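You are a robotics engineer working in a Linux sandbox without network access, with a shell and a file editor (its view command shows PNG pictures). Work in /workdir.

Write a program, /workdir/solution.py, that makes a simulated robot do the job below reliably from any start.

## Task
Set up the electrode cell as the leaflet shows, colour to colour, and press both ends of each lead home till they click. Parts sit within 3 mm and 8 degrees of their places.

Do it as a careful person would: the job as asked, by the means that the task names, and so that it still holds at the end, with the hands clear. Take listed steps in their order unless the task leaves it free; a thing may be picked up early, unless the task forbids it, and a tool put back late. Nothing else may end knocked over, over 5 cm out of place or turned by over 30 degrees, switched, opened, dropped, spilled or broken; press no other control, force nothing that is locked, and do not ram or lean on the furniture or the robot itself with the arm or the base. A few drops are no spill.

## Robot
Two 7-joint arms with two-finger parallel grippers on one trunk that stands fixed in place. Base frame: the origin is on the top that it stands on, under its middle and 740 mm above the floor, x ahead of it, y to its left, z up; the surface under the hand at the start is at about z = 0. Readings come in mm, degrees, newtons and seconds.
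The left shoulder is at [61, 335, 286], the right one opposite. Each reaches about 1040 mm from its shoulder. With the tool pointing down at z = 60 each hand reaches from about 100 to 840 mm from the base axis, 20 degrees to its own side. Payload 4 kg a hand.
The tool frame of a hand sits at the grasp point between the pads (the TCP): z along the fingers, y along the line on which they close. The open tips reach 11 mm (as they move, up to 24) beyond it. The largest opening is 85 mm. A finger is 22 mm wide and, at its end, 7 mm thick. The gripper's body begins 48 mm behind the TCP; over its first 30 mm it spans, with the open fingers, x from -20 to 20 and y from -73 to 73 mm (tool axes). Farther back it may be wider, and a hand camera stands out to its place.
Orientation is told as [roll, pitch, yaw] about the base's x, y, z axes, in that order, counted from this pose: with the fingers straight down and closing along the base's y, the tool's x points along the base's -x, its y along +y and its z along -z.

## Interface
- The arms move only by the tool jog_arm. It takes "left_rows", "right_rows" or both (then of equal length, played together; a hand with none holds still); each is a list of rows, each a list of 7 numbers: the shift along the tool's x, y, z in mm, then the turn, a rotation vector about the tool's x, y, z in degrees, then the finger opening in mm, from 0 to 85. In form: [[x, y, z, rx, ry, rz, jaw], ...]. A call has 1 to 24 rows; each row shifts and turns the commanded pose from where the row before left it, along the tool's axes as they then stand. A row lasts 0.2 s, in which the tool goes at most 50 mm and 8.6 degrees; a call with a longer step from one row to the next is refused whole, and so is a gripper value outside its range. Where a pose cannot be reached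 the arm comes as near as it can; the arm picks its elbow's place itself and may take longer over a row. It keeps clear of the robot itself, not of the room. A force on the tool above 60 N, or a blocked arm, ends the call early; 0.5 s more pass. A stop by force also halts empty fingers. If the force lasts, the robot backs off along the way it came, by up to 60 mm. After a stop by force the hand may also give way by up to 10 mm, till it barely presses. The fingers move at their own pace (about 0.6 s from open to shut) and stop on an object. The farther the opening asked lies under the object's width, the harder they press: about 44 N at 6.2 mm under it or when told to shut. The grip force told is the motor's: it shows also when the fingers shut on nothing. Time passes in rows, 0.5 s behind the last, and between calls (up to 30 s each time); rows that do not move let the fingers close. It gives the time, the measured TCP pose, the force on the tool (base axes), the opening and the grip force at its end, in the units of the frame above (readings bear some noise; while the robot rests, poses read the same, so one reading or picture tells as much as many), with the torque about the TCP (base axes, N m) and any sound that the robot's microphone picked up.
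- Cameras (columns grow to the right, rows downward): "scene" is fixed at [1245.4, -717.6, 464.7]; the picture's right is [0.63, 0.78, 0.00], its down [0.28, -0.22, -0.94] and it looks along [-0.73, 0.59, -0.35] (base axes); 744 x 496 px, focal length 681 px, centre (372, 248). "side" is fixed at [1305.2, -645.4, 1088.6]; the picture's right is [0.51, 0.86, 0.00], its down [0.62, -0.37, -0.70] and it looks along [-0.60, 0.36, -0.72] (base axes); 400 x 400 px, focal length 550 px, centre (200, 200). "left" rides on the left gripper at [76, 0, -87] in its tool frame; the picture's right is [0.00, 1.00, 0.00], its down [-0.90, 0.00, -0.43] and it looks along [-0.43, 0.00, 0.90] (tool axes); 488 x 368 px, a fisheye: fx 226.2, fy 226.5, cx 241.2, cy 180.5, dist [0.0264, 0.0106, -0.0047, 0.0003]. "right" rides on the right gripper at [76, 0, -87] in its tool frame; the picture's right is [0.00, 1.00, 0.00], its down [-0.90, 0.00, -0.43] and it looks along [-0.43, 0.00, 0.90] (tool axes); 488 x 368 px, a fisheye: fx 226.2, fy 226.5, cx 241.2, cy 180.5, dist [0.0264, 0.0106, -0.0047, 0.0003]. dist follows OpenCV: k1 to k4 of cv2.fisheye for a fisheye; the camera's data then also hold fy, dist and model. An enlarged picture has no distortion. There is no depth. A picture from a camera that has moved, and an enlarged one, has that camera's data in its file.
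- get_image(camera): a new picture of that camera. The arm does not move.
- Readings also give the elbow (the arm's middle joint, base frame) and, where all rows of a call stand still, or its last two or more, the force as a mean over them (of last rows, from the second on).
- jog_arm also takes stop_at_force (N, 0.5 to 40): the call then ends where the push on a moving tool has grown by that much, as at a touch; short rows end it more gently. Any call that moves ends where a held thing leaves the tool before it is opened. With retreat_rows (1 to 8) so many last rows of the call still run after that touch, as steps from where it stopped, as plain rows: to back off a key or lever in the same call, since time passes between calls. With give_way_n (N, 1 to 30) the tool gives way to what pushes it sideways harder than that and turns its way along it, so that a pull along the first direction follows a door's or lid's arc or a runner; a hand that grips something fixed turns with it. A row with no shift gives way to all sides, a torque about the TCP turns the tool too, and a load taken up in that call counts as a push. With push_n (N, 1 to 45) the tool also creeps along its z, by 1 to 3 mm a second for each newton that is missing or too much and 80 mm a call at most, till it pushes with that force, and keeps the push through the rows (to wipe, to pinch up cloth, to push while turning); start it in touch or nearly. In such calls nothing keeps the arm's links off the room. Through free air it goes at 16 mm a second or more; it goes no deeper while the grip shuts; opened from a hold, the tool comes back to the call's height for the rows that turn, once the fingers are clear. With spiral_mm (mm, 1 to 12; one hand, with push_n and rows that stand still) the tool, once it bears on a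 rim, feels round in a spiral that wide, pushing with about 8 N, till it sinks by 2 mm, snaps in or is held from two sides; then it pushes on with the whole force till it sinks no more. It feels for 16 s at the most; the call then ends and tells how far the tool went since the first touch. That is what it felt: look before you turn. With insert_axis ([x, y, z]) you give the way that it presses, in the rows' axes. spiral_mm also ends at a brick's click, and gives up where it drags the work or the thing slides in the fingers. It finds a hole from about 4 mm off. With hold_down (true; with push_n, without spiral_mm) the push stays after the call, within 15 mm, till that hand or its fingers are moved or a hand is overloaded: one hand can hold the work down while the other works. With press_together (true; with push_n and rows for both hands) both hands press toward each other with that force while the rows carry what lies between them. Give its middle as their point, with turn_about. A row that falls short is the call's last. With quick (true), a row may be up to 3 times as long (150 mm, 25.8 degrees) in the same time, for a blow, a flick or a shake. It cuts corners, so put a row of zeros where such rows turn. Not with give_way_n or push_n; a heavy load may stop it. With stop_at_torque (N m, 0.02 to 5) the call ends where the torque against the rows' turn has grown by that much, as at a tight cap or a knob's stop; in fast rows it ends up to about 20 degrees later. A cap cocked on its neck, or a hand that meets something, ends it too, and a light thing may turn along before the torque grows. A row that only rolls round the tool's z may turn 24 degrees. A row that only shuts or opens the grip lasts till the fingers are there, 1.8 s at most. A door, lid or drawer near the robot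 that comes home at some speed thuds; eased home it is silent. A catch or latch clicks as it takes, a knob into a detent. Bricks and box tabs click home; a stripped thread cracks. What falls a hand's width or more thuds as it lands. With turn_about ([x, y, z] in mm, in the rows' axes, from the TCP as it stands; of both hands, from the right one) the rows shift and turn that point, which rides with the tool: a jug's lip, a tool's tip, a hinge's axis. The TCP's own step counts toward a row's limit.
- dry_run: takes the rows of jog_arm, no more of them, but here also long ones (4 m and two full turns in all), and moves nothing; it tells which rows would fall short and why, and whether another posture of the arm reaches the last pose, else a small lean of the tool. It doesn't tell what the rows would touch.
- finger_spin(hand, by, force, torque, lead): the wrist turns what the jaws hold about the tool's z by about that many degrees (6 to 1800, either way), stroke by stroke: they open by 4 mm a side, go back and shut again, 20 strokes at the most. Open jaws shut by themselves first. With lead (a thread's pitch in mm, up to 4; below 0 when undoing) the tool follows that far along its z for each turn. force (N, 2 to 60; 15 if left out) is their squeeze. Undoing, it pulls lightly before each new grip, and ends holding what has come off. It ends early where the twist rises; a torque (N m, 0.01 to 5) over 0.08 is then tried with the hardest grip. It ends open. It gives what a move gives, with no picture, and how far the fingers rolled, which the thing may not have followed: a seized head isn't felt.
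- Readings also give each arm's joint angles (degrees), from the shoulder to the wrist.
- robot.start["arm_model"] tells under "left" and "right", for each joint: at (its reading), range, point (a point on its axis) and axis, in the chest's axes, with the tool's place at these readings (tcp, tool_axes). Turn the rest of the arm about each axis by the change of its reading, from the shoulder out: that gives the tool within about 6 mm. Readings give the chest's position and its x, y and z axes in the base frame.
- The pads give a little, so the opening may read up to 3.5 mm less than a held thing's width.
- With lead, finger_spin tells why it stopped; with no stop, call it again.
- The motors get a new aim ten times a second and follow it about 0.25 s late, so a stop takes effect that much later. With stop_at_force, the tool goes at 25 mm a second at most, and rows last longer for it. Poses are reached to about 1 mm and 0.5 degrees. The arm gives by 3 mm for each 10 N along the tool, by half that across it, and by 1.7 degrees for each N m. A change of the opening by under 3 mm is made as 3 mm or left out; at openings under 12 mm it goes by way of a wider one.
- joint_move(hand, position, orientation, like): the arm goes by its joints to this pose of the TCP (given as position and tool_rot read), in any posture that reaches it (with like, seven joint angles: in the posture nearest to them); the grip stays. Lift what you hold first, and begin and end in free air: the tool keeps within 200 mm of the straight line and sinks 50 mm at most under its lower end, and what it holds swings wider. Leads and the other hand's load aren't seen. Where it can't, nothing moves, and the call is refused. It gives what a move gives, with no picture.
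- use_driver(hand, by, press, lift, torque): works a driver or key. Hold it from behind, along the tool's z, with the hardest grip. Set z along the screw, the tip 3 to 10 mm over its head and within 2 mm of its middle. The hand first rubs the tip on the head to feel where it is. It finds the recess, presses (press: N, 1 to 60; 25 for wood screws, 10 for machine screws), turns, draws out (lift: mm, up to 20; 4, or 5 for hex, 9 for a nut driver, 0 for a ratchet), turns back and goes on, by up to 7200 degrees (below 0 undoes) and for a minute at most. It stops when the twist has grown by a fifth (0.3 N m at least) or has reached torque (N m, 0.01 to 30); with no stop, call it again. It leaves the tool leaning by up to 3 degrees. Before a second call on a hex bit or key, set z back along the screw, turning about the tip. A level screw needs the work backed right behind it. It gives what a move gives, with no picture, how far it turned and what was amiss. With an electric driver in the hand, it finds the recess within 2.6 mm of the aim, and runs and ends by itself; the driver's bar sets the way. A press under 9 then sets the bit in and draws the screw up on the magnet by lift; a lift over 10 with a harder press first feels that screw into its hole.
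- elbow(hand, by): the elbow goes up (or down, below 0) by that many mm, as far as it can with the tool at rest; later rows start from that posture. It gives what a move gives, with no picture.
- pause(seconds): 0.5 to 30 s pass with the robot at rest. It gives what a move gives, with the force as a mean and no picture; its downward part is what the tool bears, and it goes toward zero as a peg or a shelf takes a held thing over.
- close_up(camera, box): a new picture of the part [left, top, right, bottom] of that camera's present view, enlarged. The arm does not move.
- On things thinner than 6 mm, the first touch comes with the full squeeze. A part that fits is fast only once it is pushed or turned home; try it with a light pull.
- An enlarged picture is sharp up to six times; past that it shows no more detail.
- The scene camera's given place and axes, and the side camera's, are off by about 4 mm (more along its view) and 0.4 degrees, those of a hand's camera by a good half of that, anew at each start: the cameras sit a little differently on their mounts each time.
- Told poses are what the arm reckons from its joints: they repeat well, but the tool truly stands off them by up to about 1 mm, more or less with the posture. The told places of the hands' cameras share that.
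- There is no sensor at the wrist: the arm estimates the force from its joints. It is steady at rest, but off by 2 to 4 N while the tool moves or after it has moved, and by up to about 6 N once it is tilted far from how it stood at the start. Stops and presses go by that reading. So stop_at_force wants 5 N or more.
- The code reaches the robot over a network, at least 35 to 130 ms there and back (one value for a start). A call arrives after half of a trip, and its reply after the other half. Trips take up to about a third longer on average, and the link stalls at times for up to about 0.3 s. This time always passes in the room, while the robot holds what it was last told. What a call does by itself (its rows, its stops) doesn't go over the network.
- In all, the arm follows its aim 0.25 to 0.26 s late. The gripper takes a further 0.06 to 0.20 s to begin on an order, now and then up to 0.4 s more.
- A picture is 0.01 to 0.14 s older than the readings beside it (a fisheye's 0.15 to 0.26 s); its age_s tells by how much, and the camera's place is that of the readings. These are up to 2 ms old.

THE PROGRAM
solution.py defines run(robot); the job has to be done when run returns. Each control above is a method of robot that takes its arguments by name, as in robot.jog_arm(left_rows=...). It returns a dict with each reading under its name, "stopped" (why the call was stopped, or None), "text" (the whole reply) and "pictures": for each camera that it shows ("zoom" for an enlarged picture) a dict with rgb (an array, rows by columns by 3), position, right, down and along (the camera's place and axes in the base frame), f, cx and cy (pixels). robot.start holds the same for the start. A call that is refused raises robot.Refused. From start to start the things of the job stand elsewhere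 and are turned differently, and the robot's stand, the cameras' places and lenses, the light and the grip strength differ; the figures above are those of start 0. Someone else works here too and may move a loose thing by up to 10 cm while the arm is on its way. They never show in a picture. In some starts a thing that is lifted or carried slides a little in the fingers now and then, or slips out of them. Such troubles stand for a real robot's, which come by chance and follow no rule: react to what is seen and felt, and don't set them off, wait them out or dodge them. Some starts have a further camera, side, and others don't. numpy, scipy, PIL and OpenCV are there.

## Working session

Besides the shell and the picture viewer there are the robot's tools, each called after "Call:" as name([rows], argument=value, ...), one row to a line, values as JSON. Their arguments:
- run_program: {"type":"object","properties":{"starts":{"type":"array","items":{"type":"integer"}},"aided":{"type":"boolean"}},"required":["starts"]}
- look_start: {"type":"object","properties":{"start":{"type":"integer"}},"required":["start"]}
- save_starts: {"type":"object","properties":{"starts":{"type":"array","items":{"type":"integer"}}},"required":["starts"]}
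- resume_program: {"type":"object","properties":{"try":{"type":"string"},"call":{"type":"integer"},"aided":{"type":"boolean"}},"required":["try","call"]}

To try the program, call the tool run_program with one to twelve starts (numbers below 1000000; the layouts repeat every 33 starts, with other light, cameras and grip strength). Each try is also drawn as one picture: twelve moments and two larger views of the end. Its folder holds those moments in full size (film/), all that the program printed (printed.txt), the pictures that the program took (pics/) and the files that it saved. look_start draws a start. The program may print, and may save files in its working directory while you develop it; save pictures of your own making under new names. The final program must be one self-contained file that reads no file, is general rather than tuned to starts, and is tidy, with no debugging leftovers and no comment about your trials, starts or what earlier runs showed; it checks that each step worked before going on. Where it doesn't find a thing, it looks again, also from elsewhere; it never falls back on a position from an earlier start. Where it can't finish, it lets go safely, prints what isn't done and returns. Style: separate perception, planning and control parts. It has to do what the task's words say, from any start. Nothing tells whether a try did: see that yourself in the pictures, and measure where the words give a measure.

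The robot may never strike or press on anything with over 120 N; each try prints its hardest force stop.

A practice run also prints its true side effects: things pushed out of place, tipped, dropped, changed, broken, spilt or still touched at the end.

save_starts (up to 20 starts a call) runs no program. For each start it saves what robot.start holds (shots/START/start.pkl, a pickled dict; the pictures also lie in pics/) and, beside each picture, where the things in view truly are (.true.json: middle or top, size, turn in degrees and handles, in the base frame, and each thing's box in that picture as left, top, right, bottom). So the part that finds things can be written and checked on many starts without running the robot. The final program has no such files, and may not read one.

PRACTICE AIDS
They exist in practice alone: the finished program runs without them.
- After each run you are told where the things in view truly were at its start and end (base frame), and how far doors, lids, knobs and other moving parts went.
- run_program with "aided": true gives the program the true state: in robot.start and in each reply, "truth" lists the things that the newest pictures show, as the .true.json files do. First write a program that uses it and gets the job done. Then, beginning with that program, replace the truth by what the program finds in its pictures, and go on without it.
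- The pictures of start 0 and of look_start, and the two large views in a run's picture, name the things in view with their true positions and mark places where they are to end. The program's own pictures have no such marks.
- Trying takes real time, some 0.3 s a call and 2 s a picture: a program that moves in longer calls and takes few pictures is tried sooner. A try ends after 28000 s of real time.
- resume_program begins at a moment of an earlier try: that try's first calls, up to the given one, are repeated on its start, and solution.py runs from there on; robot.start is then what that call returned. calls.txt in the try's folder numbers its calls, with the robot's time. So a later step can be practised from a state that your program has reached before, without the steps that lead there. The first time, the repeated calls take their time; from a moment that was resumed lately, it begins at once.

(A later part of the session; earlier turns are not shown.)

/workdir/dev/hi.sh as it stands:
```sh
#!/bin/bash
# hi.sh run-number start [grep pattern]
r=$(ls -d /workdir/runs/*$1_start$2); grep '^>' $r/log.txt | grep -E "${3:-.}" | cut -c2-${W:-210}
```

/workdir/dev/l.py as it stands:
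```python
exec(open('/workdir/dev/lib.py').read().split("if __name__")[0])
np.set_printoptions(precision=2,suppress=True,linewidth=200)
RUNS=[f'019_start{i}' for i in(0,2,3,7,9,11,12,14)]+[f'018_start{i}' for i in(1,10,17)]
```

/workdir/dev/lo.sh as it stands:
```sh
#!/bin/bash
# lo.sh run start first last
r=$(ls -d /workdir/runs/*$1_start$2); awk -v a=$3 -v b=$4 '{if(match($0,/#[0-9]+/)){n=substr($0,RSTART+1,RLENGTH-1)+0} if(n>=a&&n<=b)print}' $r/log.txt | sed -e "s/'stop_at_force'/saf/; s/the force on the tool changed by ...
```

View /workdir/runs/032_start0/film.png

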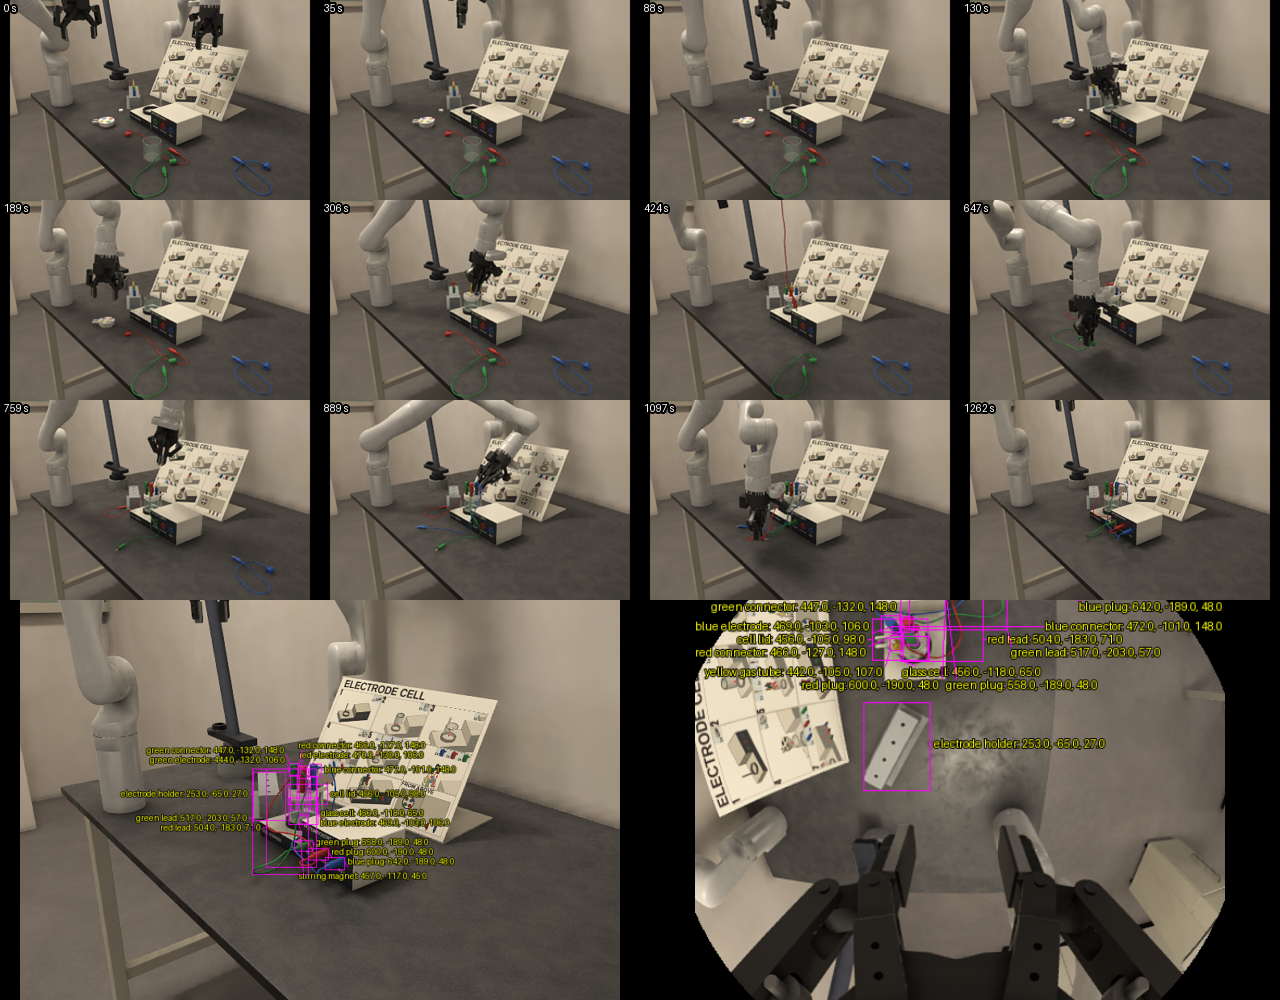

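```bash
cd /workdir; cat src/f_hand.py src/d_motion.py
```

```text
# ======================================================================================
# Control
# ======================================================================================

class Link:
    """The robot, with its newest reply and readings, and a count of the clicks that it heard."""

    def __init__(self, robot):
        self.robot, self.reply, self.readings, self.clicks = robot, robot.start, dict(robot.start), 0

    def call(self, control, **arguments):
        try:
            self.reply = getattr(self.robot, control)(**arguments)
        except self.robot.Refused as refusal:
            raise Trouble(f"{control} was refused: {refusal}") from None
        self.readings.update(self.reply)
        self.clicks += bool(re.search(r"heard:.*(snap|click)", self.reply["text"]))
        return self.reply

    def colour_cast(self, camera):
        return colour_cast(self.call("get_image", camera=camera)["pictures"][camera]["rgb"])

    def close_up(self, camera, place, radius):
        """An enlarged picture of a ball round a place, which is given in the camera's frame."""
        lens = self.robot.start["pictures"][camera]
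        half, size = lens["f"] * np.arctan(radius / norm(place)), np.array(lens["rgb"].shape[1::-1])
        spot = np.clip(project(place, *optics(lens)), min(half, 60), size - min(half, 60))
        corners = np.r_[np.maximum(spot - half, 0), np.minimum(spot + half, size)]
        return self.call("close_up", camera=camera, box=[int(round(c)) for c in corners])["pictures"]["zoom"]


class SceneCamera:
    """The fixed camera, which sees from the side what a hand's camera sees from above."""

    def __init__(self, link):
        self.link, self.told = link, camera_pose(link.robot.start["pictures"]["scene"])
        self.correction, self.cast = np.eye(4), link.colour_cast("scene")

    def picture(self, target, radius):
        picture = self.link.close_up("scene", carry(invert(self.correction @ self.told), target), radius)
        return View(picture, self.correction, self.cast)


class Hand:
    """One arm with its gripper and camera."""

    def __init__(self, link, name):
        start = link.robot.start
        self.link, self.name = link, name
        self.arm = Arm(start["arm_model"][name], pose(start["chest position"], np.array(start["chest axes"]).T))
        self.correction = np.eye(4)     # from the camera's told place to its true one
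        self.cast = np.ones(3)
        self.aim = self.pose            # the commanded pose
        self.jaw = min(self.opening, 85.0)
        self.load = None                # spheres round what is held

    def reading(self, what):
        return self.link.readings[f"{self.name}_{what}"]

    @property
    def pose(self):
        R = Rotation.from_euler("xyz", self.reading("tool_rot"), degrees=True).as_matrix()
        return pose(self.reading("position"), R @ DOWN)

    @property
    def joints(self):
        return np.radians(self.reading("joint angles"))

    @property
    def opening(self):
        return self.reading("opening")

    @property
    def force(self):
        return np.array(self.reading("force"))

    def spheres(self):
        return hand_spheres(self.opening, self.load)

    def solids(self):
        """This arm as an obstacle for the other."""
        tool, points, _ = self.arm.forward(self.joints)
        limbs = [post(a - 50 * unit(b - a), b + 50 * unit(b - a), 60) for a, b in (points[[1, 3]], points[[3, 5]])]
        return limbs + placed(tool, [post(-360 * Z, -100 * Z, 60), box([-62, 106], [-28, 28], [-140, -75]),
                                     box([-22, 22], [-76, 76], [-110, 25])])

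    def jog(self, rows, **options):
        rows = [[float(v) for v in row] + [float(self.jaw)] for row in rows]
        return self.link.call("jog_arm", **{f"{self.name}_rows": rows}, **options)

    def follow(self, path, **options):
        """Go through these poses; tells whether the arm got to the last one."""
        for first in range(0, len(path), 24):
            poses = np.array([self.aim, *path[first:first + 24]])
            steps = invert(poses[:-1]) @ poses[1:]
            reply = self.jog(np.c_[origin(steps), rotvec(steps[:, :3, :3])], **options)
            if reply["stopped"] or "out of reach" in reply["text"]:
                self.aim = self.pose
                if "on the row's line" in reply["text"]:
                    line = np.concatenate([straight(a, b, 0.2) for a, b in zip(poses, poses[1:])])
                    nearest, way = line[norm(origin(line - self.pose)).argmin()], unit(origin(poses[-1] - poses[0]))
                    self.aim = shifted(nearest, way * (origin(self.pose - nearest) @ way))
                return False
            self.aim = poses[-1]
        return True

    def go(self, goal, step=45.0, **options):
        return self.follow(straight(self.aim, goal, step), **options)

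    def feel(self, goal, step=2.5, force=6.0):
        """Go slowly till the tool touches something; tells whether it got there untouched."""
        return self.go(goal, step, stop_at_force=force)

    def line_up(self, goal, way, distances):
        """Come along a line to these distances before a goal. The arm lags behind its aim, steadily
        while it keeps its way: gives the aim that takes the tool to the goal."""
        aim = goal
        for distance in distances:
            if not self.feel(shifted(aim, -distance * way), 5):
                raise Trouble("something is in the hand's way")
            aim = self.aim @ invert(self.pose) @ goal
        return aim

    def seek(self, way):
        """Feel round, pressing lightly, for the hole whose rim the load bears on."""
        self.jog(np.zeros((2, 6)), push_n=8, spiral_mm=4, insert_axis=(way @ self.pose[:3, :3]).tolist())
        self.aim = self.pose

    def press(self, goal, way, idle, limit, step=2.0):
        """Push on step by step till it clicks, or the force has grown from the idle one by the limit,
        or the tool is at the goal. Tells whether the limit was reached."""
        clicks = self.link.clicks
        for _ in range(40):
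            push = (idle - self.force) @ way
            if self.link.clicks > clicks or push > limit or origin(self.pose - goal) @ way > 0:
                break
            sideways = self.force - idle + way * push
            self.go(shifted(self.aim, step * way + unit(sideways) * np.clip(norm(sideways) / 8 - 0.4, 0, 0.8)))
        return push > limit

    def hold_down(self, force):
        self.jog(np.zeros((2, 6)), push_n=force, hold_down=True)
        self.aim = self.pose

    def ease(self, way):
        """Take back the part of the aim that only presses along this way."""
        self.go(shifted(self.aim, way * min(origin(self.pose - self.aim) @ way, 0)))

    def rest(self, seconds=0.5):
        self.link.call("pause", seconds=seconds)

    def grip(self, jaw):
        self.jaw = float(np.clip(jaw, 0, 85))
        self.jog([np.zeros(6)])

    def joint_move(self, goal, posture):
        angles = Rotation.from_matrix(goal[:3, :3] @ DOWN).as_euler("xyz", degrees=True)
        reply = self.link.call("joint_move", hand=self.name, position=origin(goal).tolist(),
                               orientation=angles.tolist(), like=np.degrees(posture).tolist())
        arrived = not reply["stopped"] and max(gap(self.pose, goal)) < 6
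        self.aim = goal if arrived else self.pose
        return arrived

    def travel(self, world, stations, posture, cruise=0.0):
        """Go clear of everything to the first of the stations; tells whether there was a way."""
        if max(gap(self.aim, self.pose)) > 2.5:
            self.aim = self.pose
        for _ in range(3):
            start = self.aim
            for legs in plan_route(self.arm, world, self.spheres(), start, self.joints, stations, posture, cruise):
                try:
                    if all(self.follow(T) if like is None else self.joint_move(T, like) for T, like in legs):
                        return True
                except Trouble:
                    pass
                if self.link.reply["stopped"]:
                    raise Trouble("the arm was stopped on its way")
                if gap(start, self.aim)[0] > 0:
                    break
            else:
                if world.room(start, self.spheres()) > 12 or not self.feel(shifted(start, 60 * Z), 5, 10):
                    break
        return False

    def view(self, picture):
        return View(picture, self.pose @ self.correction @ invert(self.pose), self.cast)

    def picture(self, target, radius):
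        """An enlarged picture of a ball round the target."""
        self.rest()
        return self.view(self.link.close_up(self.name, carry(invert(self.pose @ CAMERA), target), radius))


# ======================================================================================
# Planning
# ======================================================================================

class Arm:
    """Kinematics of one arm."""

    UPPER, FORE, WRIST = 421.0, 314.0, 310.0
    SWIVELS = np.array([0.0, -22, 22, -45, 45, -70, 70])

    def __init__(self, model, chest):
        self.limits = np.radians(model["range"])
        self.limits[3, 0] = np.radians(12)                # never quite stretched
        self.axes = unit(model["axis"]) @ chest[:3, :3].T
        self.points = carry(chest, model["point"])
        self.tool = chest @ pose(model["tcp"], np.array(model["tool_axes"]).T)
        self.tool, self.points, self.axes = self.forward(-np.radians(model["at"]))
        self.shoulder = np.r_[self.points[0, :2], self.points[1, 2]]
        self.base = frame(Z, np.cross(self.axes[1], Z))
        self.signs = np.sign([a @ self.base[:, 2 - i % 2] for i, a in enumerate(self.axes)])

    def forward(self, q):
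        """Tool pose, and a point and the direction of each joint's axis."""
        turns = turn(self.axes, np.degrees(q))
        joints = pose(self.points - (turns @ self.points[..., None])[..., 0], turns)
        T, points, axes = np.eye(4), [], []
        for i in range(7):
            T = T @ joints[..., i, :, :]
            points.append(carry(T, self.points[i]))
            axes.append(T[..., :3, :3] @ self.axes[i])
        return T @ self.tool, np.stack(points, -2), np.stack(axes, -2)

    def solve(self, T, q, rounds=4):
        """The joint angles nearest to q that reach T, and by how much they miss it."""
        for _ in range(rounds):
            now, points, axes = self.forward(q)
            error = np.r_[(origin(T) - origin(now)) / 300, np.radians(rotvec(T[:3, :3] @ now[:3, :3].T))]
            J = np.c_[np.cross(axes, origin(now) - points) / 300, axes].T
            step = J.T @ np.linalg.solve(J @ J.T + 3e-4 * np.eye(6), error)
            q = q + step * min(1.0, 0.3 / max(abs(step).max(), 1e-9))
        return q, 300 * norm(error)

    def slack(self, q):
        """Degrees from each joint to its nearer end."""
        return np.degrees(np.minimum(q - self.limits[:, 0], self.limits[:, 1] - q))

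    def follow(self, q, path, slack=3.0):
        """The joint angles along a path of poses, or None if the arm can't follow it."""
        slack = np.minimum(slack, self.slack(q) - 0.5)
        track = []
        for T in path:
            q, miss = self.solve(T, q, 3)
            if miss > 3 or (self.slack(q) < slack).any():
                return None
            track.append(q)
        return np.array(track)

    def postures(self, T):
        """Joint angles for each swivel of the elbow and either bend of the wrist; the elbows."""
        reach = (origin(T) - self.WRIST * axis(T, 2) - self.shoulder)[..., None, :] @ self.base
        length = norm(reach)[..., None]
        u = reach / length
        along = np.minimum((length ** 2 + self.UPPER ** 2 - self.FORE ** 2) / (2 * length), self.UPPER - 1e-3)
        up = unit(Z - u * u[..., 2:])
        swivel = np.radians(self.SWIVELS)[:, None]
        out = up * np.cos(swivel) + np.cross(u, up) * np.sin(swivel)
        elbow = u * along + out * np.sqrt(self.UPPER ** 2 - along ** 2)
        upper, fore = unit(elbow), unit(reach - elbow)
        hinge = unit(np.cross(out, u)) * self.signs[3]
        a1 = np.degrees(np.arctan2(upper[..., 1], upper[..., 0]))
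        a2, a4 = angle(upper, Z), angle(upper, fore) * self.signs[3]
        R = turn(Z, a1) @ turn(Y, a2)
        hinge = (hinge[..., None, :] @ R)[..., 0, :]
        a3 = np.degrees(np.arctan2(-hinge[..., 0], hinge[..., 1]))
        R = R @ turn(Z, a3) @ turn(Y, a4)
        back = abs(a3) > 110                              # the same place with the shoulder leaning back
        a1, a2, a3 = a1 + 180 * back, np.where(back, -a2, a2), a3 + 180 * back
        W = R.swapaxes(-1, -2) @ self.base.T @ T[..., None, :3, :3] @ self.tool[:3, :3].T @ self.base
        a5 = np.degrees(np.arctan2(W[..., 1, 2], W[..., 0, 2]))
        a6 = np.degrees(np.arccos(np.clip(W[..., 2, 2], -1, 1)))
        a7 = np.degrees(np.arctan2(W[..., 2, 1], -W[..., 2, 0]))
        q = np.concatenate([np.stack([a1, a2, a3, a4, a5, a6, a7], -1),
                            np.stack([a1, a2, a3, a4, a5 + 180, -a6, a7 + 180], -1)], -2)
        return np.radians((q * self.signs + 180) % 360 - 180), elbow @ self.base.T + self.shoulder

    def raised(self, T, height):
        """A pose lifted to at least this height, and drawn in as far as the arm's length asks."""
        T = shifted(T, Z * max(0.0, height - T[2, 3]))
        reach = origin(T) - self.WRIST * axis(T, 2) - self.shoulder
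        excess = norm(reach[:2]) - np.sqrt(max((self.UPPER + self.FORE - 13) ** 2 - reach[2] ** 2, 0))
        return shifted(T, -unit(reach * [1, 1, 0]) * max(excess, 0))

    def links(self, elbow, wrist):
        """Spheres round the upper arm and the forearm."""
        s = np.linspace(0, 1, 6)[:-1, None]
        elbow, wrist = elbow[..., None, :], wrist[..., None, :]
        parts = np.broadcast_arrays(elbow + 0.7 * s * (self.shoulder - elbow), elbow + (s + 0.1) * (wrist - elbow))
        return np.concatenate(parts, -2), 65.0

    def spheres(self, q):
        T, points, _ = self.forward(q)
        return self.links(points[..., 3, :], origin(T) - self.WRIST * axis(T, 2))

    def best_postures(self, stations, world):
        """For rows of poses, each to be passed in one posture: its joint angles and its cost."""
        q, elbow = self.postures(stations)
        slack = self.slack(q).min(1)
        wrist = origin(stations) - self.WRIST * axis(stations, 2)
        room = np.tile(world.clearance(*self.links(elbow, wrist[..., None, :])).min(1), 2)
        cost = (np.exp(-np.maximum(slack, 0) / 12).sum(-1) * 3 + np.tile(abs(self.SWIVELS), 2) / 45
                + (abs(q[:, 0, :, 4]) / 2.5) ** 4 + np.exp(-np.maximum(room, 0) / 25))
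        cost[(slack.min(-1) < 6) | (room < 0) | (np.ptp(q, axis=1).max(-1) > 1.2)] = np.inf
        best, rows = cost.argmin(1), np.arange(len(q))
        return q[rows, 0, best], cost[rows, best]


FINGERS = box([-14, 14], [-60, 60], [-60, 26])          # where they may be, in the tool frame


def hand_spheres(opening, load=None):
    """Spheres that cover gripper, camera, wrist and what is held: centres (tool frame), radii."""
    face, tip = opening / 2, tip_reach(opening)
    knuckle, corner = (face + 7.5, tip - 44.5), (face + 25.5, tip - 51)
    crank = np.array([55.2, -63.5]) + opening / 85 * np.array([6.9, -23.8])
    rows = []
    for start, end, count, xs, radius in [
            ((face + 3.5, tip - 3.5), (face + 3.5, tip - 34), 6, (-7.5, 0, 7.5), 3.5),
            ((face + 9.5, tip - 10.5), (face + 9.5, tip - 38), 5, (-3, 3), 4.2),
            (knuckle, corner, 3, (-7, 7), 9), (corner, crank, 4, (-6, 6), 11),
            (crank, (30.6, -83.5), 2, (0,), 17), (knuckle, (13.2, -77.5), 3, (-12, 12), 10)]:
        for y, z in np.linspace(start, end, count):
            rows += [(x, side * y, z, radius) for x in xs for side in (-1, 1)]
    rows += [(0, y, -82, 25) for y in (-20, 20)] + [(0, 0, z, 49) for z in (-122, -150)]
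    rows += [(0, 0, z, 58) for z in (-190, -230, -270, -310)]
    rows += [(-41, y, z, 20) for y in (-7, 7) for z in (-99, -113)] + [(79, 0, -102, 27), (52, 0, -115, 22)]
    rows = np.array(rows) if load is None else np.r_[rows, load]
    return rows[:, :3], rows[:, 3]


def swing(A, B, s, long_way):
    """Rotations between those of two poses: the tool's z swings over while it rolls evenly."""
    hinge, degrees = unit(np.cross(axis(A, 2), axis(B, 2))), angle(axis(A, 2), axis(B, 2))
    rest = (turn(hinge, degrees) @ A[:3, :3]).T @ B[:3, :3]
    roll = np.degrees(np.arctan2(rest[1, 0], rest[0, 0]))
    roll -= 360 * np.sign(roll) * long_way
    return turn(hinge, s * degrees) @ A[:3, :3] @ turn(Z, s * roll), degrees + abs(roll)


def plan_route(arm, world, spheres, start, q, stations, posture, cruise):
    """Ways to the first of the stations, from where the arm can go on through the others.

    Each way is a list of legs: (poses, None) for rows, (pose, joint angles) for a joint move.
    """
    goal = stations[0]
    onward = np.concatenate([[goal]] + [straight(a, b) for a, b in zip(stations, stations[1:])])
    need = np.minimum(12.0, world.room(np.array([start, goal]), spheres) - 1)
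    below = max((spheres[1] - spheres[0] @ T[2, :3]).max() for T in (start, goal))
    lowest = max(min(start[2, 3], goal[2, 3]), cruise + below)
    heights = [lowest] + [h for h in (110, 160, 200, 240, 290, 350, 420, 480) if h > lowest + 15]

    def clear(tools, track=None):
        off = origin(tools)[:, None] - origin(np.array([start, goal]))
        wanted = need + 0.15 * norm(off[..., :2]) + np.minimum(0.15 * abs(off[..., 2]), np.maximum(2 - need, 0))
        wanted = np.minimum(12.0, wanted.min(1))
        return ((world.room(tools, spheres) >= wanted).all()
                and (track is None or world.clearance(*arm.spheres(track)).min() > -8))

    def vertical(A, B):
        return straight(A, B, 20) if gap(A, B)[0] > 1e-6 else np.zeros((0, 4, 4))

    for long_way in (False, True):
        tries = 0
        for height in heights:
            A, B = arm.raised(start, height), arm.raised(goal, height)
            count = int(np.ceil(max(1, gap(A, B)[0] / 21, swing(A, B, 1.0, long_way)[1] / 4)))
            s = np.arange(1, count + 1) / count
            across = pose(origin(A) + s[:, None] * (origin(B) - origin(A)), swing(A, B, s, long_way)[0])
            legs = [vertical(start, A), across, vertical(B, goal)]
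            if tries < 2 and clear(np.concatenate(legs)):
                tries += 1
                rows = np.concatenate([leg[::-2][::-1] for leg in legs])
                track = arm.follow(q, np.concatenate([rows, onward]))
                if track is not None and world.clearance(*arm.spheres(track)).min() > -8:
                    yield [(rows, None)]
                    break
    for height in heights:
        A, B = arm.raised(start, height), arm.raised(goal, height)
        up, down = vertical(start, A), vertical(B, goal)
        rise, sink = arm.follow(q, [start, *up]), arm.follow(arm.solve(goal, posture)[0], [goal, *vertical(goal, B)])
        if rise is None or sink is None:
            continue
        track = np.linspace(rise[-1], sink[-1], 49)
        tools = arm.forward(track)[0]
        if clear(np.concatenate([up, tools[1:-1], down]), track):
            chord = np.linspace(origin(A), origin(B), 49)
            wide = norm(origin(tools) - chord).max() > 140 or tools[:, 2, 3].min() < min(A[2, 3], B[2, 3]) - 35
            stops = [i + abs(track[i:i + 13, 5]).clip(0, 0.3).argmax() for i in (12, 28) if wide]       # not with a straight wrist
            hops = [(tools[i], track[i]) for i in stops] + [(B, sink[-1])]
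            yield [(up, None), *hops, (down, None)]


def plan_view(arm, world, q, target, distance, steepness=(90, 75, 60), avoid=(), dislike=None, spare=18.0):
    """Hand poses and postures to see a target from, best first, and not along the ways to avoid.
    What is to dislike about other ways is told by a function."""
    bearing, elevation, roll = grid(np.arange(0, 360, 30), steepness, np.arange(0, 360, 30))
    way = heading(bearing, elevation)
    cost = abs(elevation - steepness[0]) / (25 if len(steepness) > 2 else 3)
    keep = world.in_sight(target + way * distance, target, spare) & ((elevation < 90) | (bearing == 0))
    for other in avoid:
        keep &= angle(way, other) > 28
    way, roll, cost = way[keep], roll[keep], cost[keep]
    if dislike and len(way):
        ways, which = np.unique(way, axis=0, return_inverse=True)
        cost += dislike(ways)[which.ravel()]
    R = frame(-way, X) @ turn(Z, roll) @ turn(Y, np.interp(distance, [200, 250, 380], [17, 7, 3]))
    tools = pose(target + way * distance - R @ origin(CAMERA), R)
    room = world.room(tools, hand_spheres(85))
    tools, cost = tools[room > 14], cost[room > 14]
    if not len(tools):
        return []
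    postures, strain = arm.best_postures(tools[:, None], world)
    cost += strain + abs(postures - q).max(-1) * 1.2
    return [(tools[i], postures[i]) for i in np.argsort(cost)[:4] if np.isfinite(cost[i])]
```

```bash
cd /workdir; W=200 dev/lo.sh 032 33 405 425 | grep -v 'no route' | head -50; dev/hi.sh 032 33 'no route' | head -3
```

```text
>  #405 sight blue connector = [-12.    1.6  13.9]z[-0.75, -0.01, -0.67]y94.6 
>   sight moved [-0.4  1.6 -2.2] 3deg err [ 1.7 -0.1] true tilt 7 believed 4
  #406 t631.7 r2 [468.6, -85.5, 169.3] [-1, -48, -91] F [1.0, 1.8, 0.1] o 14.4  
  #407 t632.7 r2 [468.2, -85.5, 163.7] [-1, -48, -91] F [1.2, 1.5, 0.2] o 14.4 {saf: 6.0} 
  #408 t633.6 r1 [468.3, -85.2, 160.9] [-1, -48, -91] F [0.5, 0.4, -0.2] o 14.4 {saf: 6.0} 
  #409 t634.4 r1 [469.1, -84.7, 159.2] [0, -48, -91] F [-0.2, 0.3, 0.0] o 14.4  
  #410 t635.2 r1 [468.9, -84.6, 158.2] [-1, -48, -91] F [-0.4, 0.9, 0.9] o 14.4  
  #411 t636.0 r1 [469.0, -84.4, 157.1] [0, -48, -91] F [-0.1, 1.2, 3.6] o 14.4  
  #412 t636.8 r1 [469.0, -84.5, 156.4] [0, -48, -91] F [0.2, 1.1, 4.1] o 14.4  
  #413 t637.6 r1 [469.2, -84.4, 154.8] [0, -48, -91] F [0.6, 0.9, 5.0] o 14.4  
>     press [0.4 0.3 0. ] 4.3:0 3.3:1 2.2:4 1.5:4 -0.1:5
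  #414 t638.4 r1 [469.2, -85.4, 154.0] [0, -48, -91] F [0.5, 0.3, 6.9] o 14.4  
  #415 t639.2 r1 [469.7, -85.0, 153.2] [0, -48, -91] F [1.3, 0.7, 9.5] o 14.4  
  #416 t640.0 r1 [469.9, -84.8, 152.6] [0, -48, -91] F [-0.2, 0.2, 11.7] o 14.4  
  #417 t640.8 r1 [468.9, -85.2, 148.5] [0, -48, -91] F [1.5, 0.8, 9.4] o 14.4  ['heard: snap']
>     press [0.5 0.6 0. ] 11.2:5 10.4:7 9.6:10 9.0:12 4.9:9!
  #419 t642.7 r1 [469.1, -85.4, 148.6] [0, -48, -91] F [1.0, 1.0, 7.0] o 14.4  
  #420 t644.1 r1 [468.9, -85.4, 148.3] [0, -48, -91] F [1.0, 1.4, 1.2] o 20.3  
  #421 t645.3 r3 [469.5, -69.5, 160.0] [0, -48, -91] F [2.0, -0.2, -0.3] o 20.3  
  #422 t646.1 r1 [470.3, -47.7, 180.6] [0, -48, -91] F [0.7, 0.5, -1.3] o 20.3  
  #423 t647.2 r1 [470.2, -47.4, 180.6] [0, -48, -91] F [0.6, 0.7, -0.9] o 45.6  
>  #423 let_go blue connector  [ 470.2 -103.8  148.2]z[-0.0, -0.0, 1.0]y-7.9  true#423 [471, -102, 148] y55 t1 
> #423 insert blue connector = True 
  #424 t648.0 l1 [300.1, 269.3, 500.4] [0, 0, 120] F [0.6, -0.3, 0.2] o 85.1  
> #424 park   
> #424 check blue connector TROUBLE there is no place to look from true#424 [471, -102, 148] y55 t1
>#424 attempt blue connector TROUBLE there is no place to look from true#424 [471, -102, 148] y55 t1
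> #424 check blue connector TROUBLE there is no place to look from true#424 [471, -102, 148] y55 t1
>#424 attempt blue connector TROUBLE there is no place to look from true#424 [471, -102, 148] y55 t1
> #424 check blue connector TROUBLE there is no place to look from true#424 [471, -102, 148] y55 t1
>#424 attempt blue connector TROUBLE there is no place to look from true#424 [471, -102, 148] y55 t1
> #424 check blue connector TROUBLE there is no place to look from true#424 [471, -102, 148] y55 t1
>#424 attempt blue connector TROUBLE there is no place to look from true#424 [471, -102, 148] y55 t1
> #424 check blue connector TROUBLE there is no place to look from true#424 [471, -102, 148] y55 t1
>#424 attempt blue connector TROUBLE there is no place to look from true#424 [471, -102, 148] y55 t1
> #424 check blue connector TROUBLE there is no place to look from true#424 [471, -102, 148] y55 t1
>#424 attempt blue connector TROUBLE there is no place to look from true#424 [471, -102, 148] y55 t1
> #424 check blue connector TROUBLE there is no place to look from true#424 [471, -102, 148] y55 t1
>#424 attempt blue connector TROUBLE there is no place to look from true#424 [471, -102, 148] y55 t1
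> #424 check blue connector TROUBLE there is no place to look from true#424 [471, -102, 148] y55 t1
>#424 attempt blue connector TROUBLE there is no place to look from true#424 [471, -102, 148] y55 t1
> end cpu 39 clock 648.0
     no route right [470.6 -47.3 182.2] [469.7 -97.  252.7]
     no route right [470.6 -47.3 182.2] [446.1 -91.5 249.6]
     no route right [470.6 -47.3 182.2] [470.5 -96.4 252.7]
```

```bash
cd /workdir; cat dev/rt.py; python dev/rt.py 032_33 | head -40
```

```text
exec(open('/workdir/dev/l.py').read())
for a in sys.argv[1:]:
    r,s=a.split('_'); D=f'/workdir/runs/{r}_start{s}/v/'
    st=pickle.load(open(D+'start.pk','rb'))
    for f in sorted(glob.glob(D+'route*.pk'))[:1]:
        d=pickle.load(open(f,'rb')); arm=Arm(st['arm_model'][d['hand']],pose(st['chest position'],np.array(st['chest axes']).T)); W=Obstacles(d['solids'])
        print(a,f[-12:],'q',np.degrees(d['q']).round(),'want',np.degrees(d['po']).round())
        for legs in plan_route(arm,W,d['sp'],d['start'],d['q'],d['st'],d['po'],d['cruise']):
            print('  ',[(origin(T).round().tolist(),np.degrees(q).round().tolist()) if q is not None else len(T) for T,q in legs])
print(np.degrees(arm.limits).round().tolist())
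032_33 /route424.pk q [ 43.  62. -21.  50.  42. 114.  30.] want [ 22. -11.  -0.  94.  -0.  94.   8.]
[[-175.0, 175.0], [-126.0, 126.0], [-175.0, 175.0], [12.0, 145.0], [-175.0, 175.0], [-117.0, 117.0], [-175.0, 175.0]]
```

```bash
cd /workdir; cat src/e_plan.py
```

```text
class Handling(NamedTuple):
    """How a kind of part is gripped, by its round body, and put in."""
    width: float
    body: tuple                         # the stretch of its axis that the pads may hold
    bite: float                         # how much of that they should
    steepest: float                     # how far the fingers may lean from that axis as it goes in
    gape: float                         # the opening to come with, the one to hold with and the one to let go with
    hold: float
    leave: float
    lift: float                         # how far it is lifted clear
    entry: float                        # how far it goes into its seat
    mouth: float                        # how far the seat's mouth lies behind the seated part's origin
    catch: float                        # how far before its seat it meets a catch


HOVER = 60.0                            # the hand takes a last look from so far before a grasp
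STANDOFF = 16.0                         # and with the part so far before its seat's mouth
STRADDLE = 34.0                         # the opening with one finger inside the glass and one outside
DANGLE = 400.0                          # how far a lead reaches down from its connector
CORD_GAPE = 16.0                        # the opening to come to a cable with
HANDLING = {
    "glass": Handling(56, (25, 60), 22, 30, 72, 52, 66, 15, 11, 11, 0),
    "magnet": Handling(19, (0, 11), 4, 0, 29, 15.5, 21, 15, 45, 45, 0),
    "lid": Handling(60, (8, 22), 12, 30, 76, 55, 70, 15, 10, 8, 0),
    "electrode": Handling(12, (-14, 14), 17, 105, 22, 6, 18, 48, 44, -14, 0),
    "connector": Handling(15, (-10.5, 10.5), 13, 105, 22, 5, 21, 25, 10, -15, 5),
    "plug": Handling(12, (-7, 14), 19, 105, 20, 3, 18, 25, 14, -14, 5),
}


def centred(name, held):
    """How a round part lies in the tool frame once the pads have closed on its sides or its ends."""
    along = axis(held, 2)
    flat = unit(along * (Y if abs(along[1]) > 0.75 else X + Z))
    place = middle(name, held) if name != "lid" else origin(held)
    R = turn(unit(np.cross(along, flat)), angle(along, flat))
    return pose(place * [1, 0, 1], R) @ shifted(held, -place)


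def load_spheres(name, held):
    """Spheres round a part that lies so in the tool frame."""
    rows = []
    for T, half, _ in placed(held, KINDS[name].solids):
        radius = min(half)
        spans = [np.linspace(radius - h, h - radius, int(np.ceil((h - radius) / radius * 1.5)) + 1) for h in half]
        rows += [(*centre, radius) for centre in carry(T, block(*spans))]
    return np.array(rows)


def covered(G, stations, tip):
    """Which of these places on a part's axis the pads cover."""
    line = carry(invert(G), stations[:, None] * Z)
    return (abs(line[..., 0]) < 10.5) & (line[..., 2] < tip - 1.5) & (line[..., 2] > tip - 30)


def grasps(name, T, least=0.45):
    """Tool poses on a part, in its own frame, and how poor a hold each gives."""
    how, upright = HANDLING[sort_of(name)], abs(T[2, 2]) > 0.7
    low, high = how.body
    if upright:
        rolls, stations = np.arange(0, 180, 15), high - np.array([0.5, 0.75][:1 + (name != "magnet")]) * how.bite
    else:                                                 # close level with the table
        rolls, stations = np.degrees(np.arctan2(T[2, 1], T[2, 0])) + np.array([0, -10, 10]), np.arange(low - 6, high + 7, 2)
    roll, tilt, station, flip = grid(rolls, np.arange(-150, 151, 15), stations, [0, 180])
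    keep = abs(tilt) <= (45 if upright else 150)
    roll, tilt, station, flip = roll[keep], tilt[keep], station[keep], flip[keep]
    G = pose(station[:, None] * Z, turn(Z, roll) @ turn(Y, tilt) @ DOWN @ turn(Z, flip))
    tools, tip = T @ G, tip_reach(how.width)
    down = -tools[:, 2, 2]
    corner = 11 * abs(tools[:, 2, 0]) + (how.gape / 2 + 7) * abs(tools[:, 2, 1])
    floor = T[2, 3] - (how.width / 2 if not upright else 100 if sort_of(name) == "electrode" else 0)
    depth = np.minimum(np.interp(abs(tilt), [0, 90], [how.bite / 2, 7]),
                       (tools[:, 2, 3] - corner - floor - 2) / np.maximum(down, 0.05))
    G = G @ pose((depth - tip)[:, None] * Z)
    held = 0.5 * covered(G, np.arange(low + 0.25, high, 0.5), tip).sum(1)
    cost = (12 if how.catch and least > 0.3 else 4) * (1 - np.minimum(held / (0.88 * how.bite - 0.5), 1)) + (1 - down) + 5 * abs(tools[:, 2, 1])
    keep = (held >= least * how.bite) & (down > 0.45)
    G, cost = G[keep], cost[keep]
    own = Obstacles(KINDS[name].solids[1:], -np.inf)
    cost += squeeze(np.minimum(*(own.room(G, hand_spheres(w)) for w in (how.gape, how.width))) + 0.5) / 2
    return G[np.isfinite(cost)], cost[np.isfinite(cost)]


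def squeeze(room):
    """The cost of having so little room."""
    return np.where(room > 0.3, 4 * np.exp(-np.maximum(room, 0) / 2.5), np.inf)


def backed(tools, distance):
    return tools @ pose(-distance * Z)


def cheapest(cost, likeness=None):
    """The indices of the finite costs, lowest first; of those that are alike, only the lowest."""
    order = np.argsort(cost)[:np.isfinite(cost).sum()]
    if likeness is None or not len(order):
        return order
    return order[np.sort(np.unique(np.round(likeness[order]), axis=0, return_index=True)[1])]


def manner(name, G):
    """What tells grasps apart as a part goes in: their roll doesn't, unless the part's own does."""
    return np.c_[G[:, 2, 0] * 10, G[:, 2, 2] * 10, G[:, 2, 3] / 2, G[:, 0, :2] * 10 * (name == "lid"),
                 G[:, 0, :3] * (sort_of(name) == "connector")]


def reach_costs(arm, world, tools, gape):
    """Postures and costs to come to these tool poses with open fingers, and to lift from them."""
    postures, cost = arm.best_postures(np.stack([backed(tools, HOVER), tools, shifted(tools, 50 * Z)], 1), world)
    live = np.isfinite(cost)
    cost[live] += 2 * squeeze(np.min([world.room(backed(tools[live], d), hand_spheres(gape)) for d in (0, 20, HOVER)], 0))
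    return postures, cost


def shunned(scene, tools):
    """The cost of trying again much like what went wrong."""
    return sum(5 * np.exp(-(distance / 30) ** 2 - (degrees / 20) ** 2)
               for distance, degrees in (gap(miss, tools) for miss in scene.misses))


def tangle(tools, gape, strands, snag=14.0):
    """The cost of the cables and ends that would get under the open fingers, or between them and be snagged."""
    local, radii = carry(invert(tools), strands[:, :3]), strands[:, 3]
    behind = tip_reach(gape) + 1 + radii - local[..., 2]
    x, y = abs(local[..., 0]) - radii, abs(local[..., 1]) - radii - gape / 2
    within = (behind > 0) & (x < np.interp(behind, [36, 46], [12, 22]))
    between, under = within & (y < 0), within & (y > -2 * radii) & (y < np.interp(behind, [0, 8, 38, 48], [8, 14, 15, 36]))
    flat, thick = strands[:, 2] < 4.5, radii > 3.6
    return np.maximum(between * np.where(flat, 0.3, 1) * snag, under * np.where(thick, 12, np.where(flat, 1, 3))).max(-1, initial=0)


def pick_costs(arm, scene, name, tools, gape):
    """Postures and costs to take a part from where it is with the hand at these poses."""
    world = scene.obstacles([name], -5)
    postures, cost = reach_costs(arm, world, tools, gape)
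    live = np.isfinite(cost)
    lifted = np.min([world.room(shifted(tools[live], height * Z), hand_spheres(gape - 6)) for height in (18, 36, 54)], 0)
    own, others = scene.strands(name)
    cost[live] += squeeze(lifted + 1) + shunned(scene, tools[live]) + tangle(tools[live], gape, own, 1.5) + tangle(tools[live], gape, others)
    return postures, cost


def is_overhung(scene, name):
    """Whether a loose end of a lead would catch on something as it is lifted."""
    if sort_of(name) not in TAILS:
        return False
    spheres = load_spheres(name, scene.poses[name])
    return scene.obstacles([name], -5).clearance(spheres[:, :3] + np.arange(15, 70, 8)[:, None, None] * Z, spheres[:, 3]).min() < -1


def seat_costs(arm, scene, name, G, goals):
    """Postures and costs to put a part, gripped so, into each of the goals."""
    host, how = SEATS[name][0], HANDLING[sort_of(name)]
    world = scene.obstacles([name, host if host != "potentiostat" else "glass"], -5)
    tools = goals @ G
    before = shifted(tools, axis(goals[0], 2) * (how.entry + STANDOFF))
    postures, cost = arm.best_postures(np.stack([before, tools, backed(tools, 40)], 1), world)
    if angle(axis(G, 2), -Z) > how.steepest + 1:
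        cost += np.inf
    live = np.isfinite(cost)
    if live.any():
        closed, open_ = hand_spheres(how.width), hand_spheres(how.leave)
        cost[live] += squeeze(np.min([world.room(before[live], closed), world.room(tools[live], closed),
                                      *(world.room(backed(tools[live], d), open_) for d in (0, 15, 40))], 0))
    return postures, cost


def seat_options(scene, name):
    """The poses that a part may take in its seat, and their costs."""
    sort, seat = sort_of(name), scene.seat(name)
    goals = seat @ spin(Z, np.arange(0, 360, 360 if sort == "lid" else 5 if sort == "connector" else 10))
    cost = np.zeros(len(goals))
    if sort == "magnet":                                  # the fingers don't reach the glass's floor
        goals = shifted(goals, 11.5 * Z)
    if sort == "connector":                               # its cable should run clear of the pins, toward its plug
        others = [carry(scene.seat(other), 20 * Z) for other in SEATS if "electrode" in other and other != SEATS[name][0]]
        cable = carry(goals, TAILS[sort] + np.arange(-7, 33, 4)[:, None] * X)
        cost += 2.5 * np.exp(-(norm((cable[:, :, None] - others)[..., :2]).min((1, 2)) / 13) ** 2)
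        plug_at = origin(scene.seat(name.replace("connector", "plug")) @ pose(150 * Z))
        cost += (angle(axis(goals, 0), (plug_at - origin(seat)) * [1, 1, 0]) / 130) ** 2
    return goals, cost


class Plan(NamedTuple):
    cost: float = np.inf                # infinity if there is no way
    grasp: np.ndarray = None            # the tool in the part's frame
    gape: float = 0.0
    pick_posture: np.ndarray = None
    goal: np.ndarray = None             # the part's pose
    place_posture: np.ndarray = None


def plan_seat(arm, scene, name, grasp, posture):
    """The best way for a part that is gripped so to go into its seat, from about this posture."""
    goals, goal_costs = seat_options(scene, name)
    postures, cost = seat_costs(arm, scene, name, grasp, goals)
    cost += goal_costs + 0.5 * abs(postures - posture).max(1)
    return Plan(cost.min(), grasp, HANDLING[sort_of(name)].gape, posture, goals[cost.argmin()], postures[cost.argmin()])


def plan_install(arm, scene, name):
    """The best way to take a part from where it is to its seat."""
    T, best = scene.poses[name], Plan()
    G, hold_costs = grasps(name, T)
    if not len(G) or is_overhung(scene, name):
        return best
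    picks, costs = pick_costs(arm, scene, name, T @ G, HANDLING[sort_of(name)].gape)
    costs += hold_costs
    for i in cheapest(costs, manner(name, G)):
        if costs[i] + 0.5 < best.cost:
            plan = plan_seat(arm, scene, name, G[i], picks[i])
            best = min(best, plan._replace(cost=plan.cost + costs[i]), key=lambda one: one.cost)
    return best


def free_spots(scene, name):
    """Places on the table before the potentiostat to put a part down on, and the cost of how hemmed in they are."""
    x, y = grid(np.arange(-190, 171, 60), [-140, -180, -215])
    places, world = carry(scene.poses["potentiostat"], np.c_[x, y, 0 * x]) * [1, 1, 0], scene.tethered(name, 0, [name])
    places = places[norm(places - world.leash[0]) < world.leash[1]]
    room = Obstacles(world.solids, -np.inf).distance(places + 8 * Z) - KINDS[name].size
    cost = 2 * np.exp(-room / 25)
    for colour in LEADS:
        ends = [origin(scene.poses[end]) * [1, 1, 0] for end in ends_of(colour) if end in scene.poses and end != name]
        if ends:
            cost += 4 * np.exp(-norm(places[:, None] - np.linspace(ends[0], ends[-1], 20)).min(1) / 35)
    return places[room > 10], cost[room > 10]


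def handy_poses(arm, scene, name):
    """Poses on the free spots, and the costs of taking a part from them to its seat."""
    T, how, world = scene.poses[name], HANDLING[sort_of(name)], scene.obstacles([name], -5)
    places, crowding = free_spots(scene, name)
    if abs(T[2, 2]) < 0.7:
        height, R = how.width / 2, frame(axis(T, 2) * [1, 1, 0], axis(T, 0))
    else:
        height, R = T[2, 3] - scene.ground(name), T[:3, :3]
    spot, yaw = grid(range(len(places)), np.arange(0, 360, 30))
    poses = pose(places[spot.astype(int)] + height * Z, turn(Z, yaw) @ R)
    goals, goal_costs = seat_options(scene, name)
    G, hold_costs = grasps(name, pose(height * Z, R))
    kinds = cheapest(hold_costs, manner(name, G))[:60]
    rest = np.array([hold_costs[i] + (seat_costs(arm, scene, name, G[i], goals)[1] + goal_costs).min() for i in kinds])
    cost = np.full(len(poses), np.inf)
    for i in cheapest(rest)[:4 * bool(len(poses))]:
        cost = np.minimum(cost, rest[i] + reach_costs(arm, world, poses @ G[kinds[i]], how.gape)[1])
    return poses, cost + crowding[spot.astype(int)]


def plan_fetch(arm, scene, name):
    """The best way to put a part down where it is handy. For that any hold will do, also one by its
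    ends or a skew one, in which the closing fingers turn it. The cost is that of going on from there,
    or that of the grip if it is greater."""
    T, how, world = scene.poses[name], HANDLING[sort_of(name)], scene.obstacles([name], -5)
    poses, onward = handy_poses(arm, scene, name)
    G, hold_costs = grasps(name, T, 0.2)
    if not len(G) or not np.isfinite(onward).any() or is_overhung(scene, name):
        return Plan()
    poses, onward = poses[np.isfinite(onward)], onward[np.isfinite(onward)]
    distance, degrees = gap(T, poses)
    stations = np.arange(-30.0, 30)
    pads = covered(G, stations, tip_reach(how.width))
    off_middle = abs(pads @ stations) / pads.sum(1)
    holds = [(0, 0)] if abs(T[2, 2]) > 0.7 else [(0, skew) for skew in (0, -15, 15, -30, 30, -45, 45)]
    holds += [(90, skew) for skew in (0, -15, 15, -30, 30) if len(holds) > 1 and sort_of(name) == "connector"]
    best, lowest = Plan(), np.inf
    for across, skew in holds:
        K, gape = spin(T[2, :3], across + skew), how.gape + across / 12 + 32 * np.sin(np.radians(abs(skew)))
        picks, costs = pick_costs(arm, scene, name, T @ K @ G, gape)
        costs += hold_costs + (skew / 22) ** 2 + across / 90 + (off_middle / 2) ** 2 * bool(across or skew)
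        costs += squeeze(np.minimum(Obstacles(KINDS[name].solids, -np.inf).room(K @ G, hand_spheres(gape)) + 2,
                                    Obstacles(KINDS[name].solids[1:], -np.inf).room(K @ G, hand_spheres(gape - 7)) + 2))
        grips = spin(T[2, :3], across) @ G
        for i in cheapest(costs, np.c_[G[:, :3, 2] * 10, G[:, :3, 0]])[:3]:
            if costs[i] + onward.min() < lowest:
                postures, cost = reach_costs(arm, world, poses @ grips[i], gape)
                cost += costs[i] + onward + distance / 250 + degrees / 90 + 0.5 * abs(postures - picks[i]).max(1)
                if cost.min() < lowest:
                    j, lowest = cost.argmin(), cost.min()
                    best = Plan(max(onward[j], costs[i] - 2), K @ G[i], gape, picks[i], poses[j], postures[j])
    return best


class Hoist(NamedTuple):
    """A way to move an end of a lead by its cable."""
    cost: float = np.inf
    tool: np.ndarray = None             # the pose to grip the cable at
    pick_posture: np.ndarray = None
    hang: float = 0.0                   # how far the end dangles below the fingers
    touchdown: np.ndarray = None        # the pose at which it meets the table again
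    release: np.ndarray = None          # and the one at which it lies there
    place_posture: np.ndarray = None


def plan_hoist(arm, scene, name, cord):
    """The best way to lift an end that the fingers can't get at, and to lay it out on a free spot."""
    world, tip = scene.obstacles([name], -5), tip_reach(CORD_GAPE)
    sure = np.flatnonzero((cord.lengths > 10) & (cord.errors < 4))
    which, tilt, bearing, roll = grid(sure, [0, 20, 40], np.arange(0, 360, 45), np.arange(0, 360, 22.5))
    which, R = which.astype(int), turn(Z, bearing) @ turn(Y, tilt) @ DOWN @ turn(Z, roll)
    askew = abs(cord.directions[which, None] @ R)[:, 0]
    corner = 11 * abs(R[:, 2, 0]) + (CORD_GAPE / 2 + 7) * abs(R[:, 2, 1])
    depth = np.minimum(8.0, (cord.places[which, 2] + 1.5 - corner) / -R[:, 2, 2])
    keep = (askew[:, 1] < 0.4) & (askew[:, 2] < 0.8) & (depth > 1.5) & ((tilt > 0) | (bearing == 0))
    which, tools = which[keep], backed(pose(cord.places[which], R), (tip - depth)[:, None])[keep]
    spots, crowding = free_spots(scene, name)
    if not len(tools) or not len(spots):
        return Hoist()
    strands = np.concatenate([rows[(rows[:, 3] > 3.6) | (colour != colour_of(name))] for colour, rows in scene.cables.items()])
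    picks, costs = reach_costs(arm, world, tools, CORD_GAPE)
    costs += (3 * askew[keep, 1] + (8 - depth[keep]) / 4 + (cord.lengths / 30 + cord.errors / 3)[which]
              + shunned(scene, tools) + tangle(tools, CORD_GAPE, strands)
              + squeeze(np.min([world.room(shifted(tools, height * Z), hand_spheres(0)) for height in (20, 40, 60)], 0)))
    spot, yaw = grid(range(len(spots)), np.arange(0, 360, 45))
    crowding += 3 * np.exp(-norm(spots - origin(scene.poses[name])) / 60)
    spots, crowding = spots[spot.astype(int)], crowding[spot.astype(int)]
    toward_cell, best = unit((origin(scene.seat("glass")) - spots) * [1, 0.2, 0]), Hoist()
    for i in cheapest(costs, which[:, None] // 3)[:4]:
        hang, R = cord.lengths[which[i]] + 2 * KINDS[name].size, turn(Z, yaw) @ tools[i, :3, :3]
        touchdown = pose(spots + (hang + tip) * Z, R)
        release = pose(spots + (hang - KINDS[name].size) * toward_cell + (tip + 14) * Z, R)
        world = scene.tethered(name, cord.lengths[which[i]], [name])
        postures, cost = arm.best_postures(np.stack([touchdown, release, backed(release, 50)], 1), world)
        cost += (costs[i] + crowding + abs(postures - picks[i]).max(1) + angle(heading(yaw), X) / 90
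                 + squeeze(np.min([world.room(T, hand_spheres(CORD_GAPE)) for T in (touchdown, release)], 0) / 4))
        if cost.min() < best.cost:
            j = cost.argmin()
            best = Hoist(cost[j], tools[i], picks[i], hang, touchdown[j], release[j], postures[j])
    return best


def plan_layout(arm, scene, name, tool, posture):
    """Tool poses and postures to lift a lead by its connector, from above its plug, and to let the plug down
    on a free spot. They are near to the pose and the posture in which the connector goes onto its electrode."""
    plug_name, world = ends_of(colour_of(name))[0], scene.obstacles()
    spots, crowding = free_spots(scene, plug_name)
    x, y, _ = carry(invert(scene.poses["potentiostat"]), spots).T
    places = list(spots[cheapest(crowding + abs(x + 130) / 200 + abs(y + 215) / 30)[:1]])
    if plug_name in scene.poses:
        places.insert(0, origin(scene.poses[plug_name]))
    stops = []
    for place in (place + (DANGLE + 180) * Z for place in places):
        tools = np.array([arm.raised(T, 0) for T in pose(place, turn(Z, np.arange(0, 360, 15.0)) @ tool[:3, :3])])
        postures, cost = arm.best_postures(np.stack([tools, shifted(tools, -190 * Z)], 1), world)
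        cost += norm(origin(tools) - place) / 30 + abs(postures - posture).max(1) + squeeze(world.room(tools, hand_spheres(15)) / 4)
        stops += [(tools[i], postures[i]) for i in cheapest(cost)[:1]]
    return stops


def plan_touch(arm, world, places):
    """The tool pose and the posture to bear down on one of these places with closed fingertips."""
    which, tilt, bearing, roll = grid(range(len(places)), [0, 15, 30], np.arange(0, 360, 45), np.arange(0, 360, 45))
    R = turn(Z, bearing) @ turn(Y, tilt) @ DOWN @ turn(Z, roll)
    corner = 11 * abs(R[:, 2, 0]) + 7 * abs(R[:, 2, 1])
    tools = backed(pose(places[which.astype(int)] + corner[:, None] * Z, R), tip_reach(0))
    postures, cost = arm.best_postures(np.stack([backed(tools, HOVER), tools], 1), world)
    cost += tilt / 30 + squeeze(np.min([world.room(backed(tools, d), hand_spheres(0)) for d in (0, HOVER)], 0) / 8)
    return [(tools[i], postures[i]) for i in cheapest(cost)[:6]]


def plan_press(arm, scene, name):
    """Tool poses and postures to press on an end that is in its seat: on a connector's top, or on the
    shoulder of a plug, with the fingers round its tail."""
    T, world = scene.poses[name], scene.obstacles([name, SEATS[name][0]] if sort_of(name) == "connector" else [name])
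    if sort_of(name) == "connector":
        return plan_touch(arm, world, carry(T, 10.5 * Z)[None])
    behind = carry(T, (14 + 11) * Z) + (tip_reach(7) - 8) * Z
    tools = pose(behind, frame(-Z, axis(scene.seat(name), 2) * [[1], [-1]]))
    postures, cost = arm.best_postures(np.stack([backed(tools, HOVER), tools], 1), world)
    return [(tools[i], postures[i]) for i in cheapest(cost)]


def plan_nudge(arm, scene):
    """How to drag the magnet toward the middle of the glass with one fingertip on its top, while the other
    finger stays outside the wall. Gives the tool poses at both ends of the stroke, and the posture."""
    glass, magnet = (origin(scene.poses[name]) for name in ("glass", "magnet"))
    bearing, flip, face, share = grid(np.arange(0, 360, 15), [0, 180], np.arange(11, 16), [1, 0.7, 0.5, 0.25])
    spheres, half = hand_spheres(STRADDLE), share[:, None] * (glass - magnet) * [0.5, 0.5, 0]
    midway = pose(glass + heading(bearing) * (face + STRADDLE / 2)[:, None] + (15 + tip_reach(STRADDLE)) * Z,
                  turn(Z, bearing + 90 + flip) @ DOWN)
    strokes = np.stack([shifted(midway, -half), shifted(midway, half)], 1)
    beside = abs(carry(invert(strokes[:, 0]), magnet))
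    off_top = np.hypot(np.maximum(beside[:, 0] - 10, 0), np.maximum(abs(beside[:, 1] - STRADDLE / 2 - 3.5) - 3.5, 0))
    points = carry(strokes, spheres[0]) - glass
    wall = np.hypot(norm(points[..., :2]) - 26.5, np.maximum(points[..., 2] - 58.5, 0)) - 1.5 - spheres[1]
    world = scene.obstacles(["glass", "magnet"])
    postures, cost = arm.best_postures(strokes, world)
    cost += squeeze(wall.min((1, 2))) + squeeze(world.room(strokes, spheres).min(1)) + squeeze(6.5 - off_top) + 4 * (1 - share)
    if cost.min() == np.inf:
        raise Trouble("no finger gets at the magnet")
    return strokes[cost.argmin()], postures[cost.argmin()]
```

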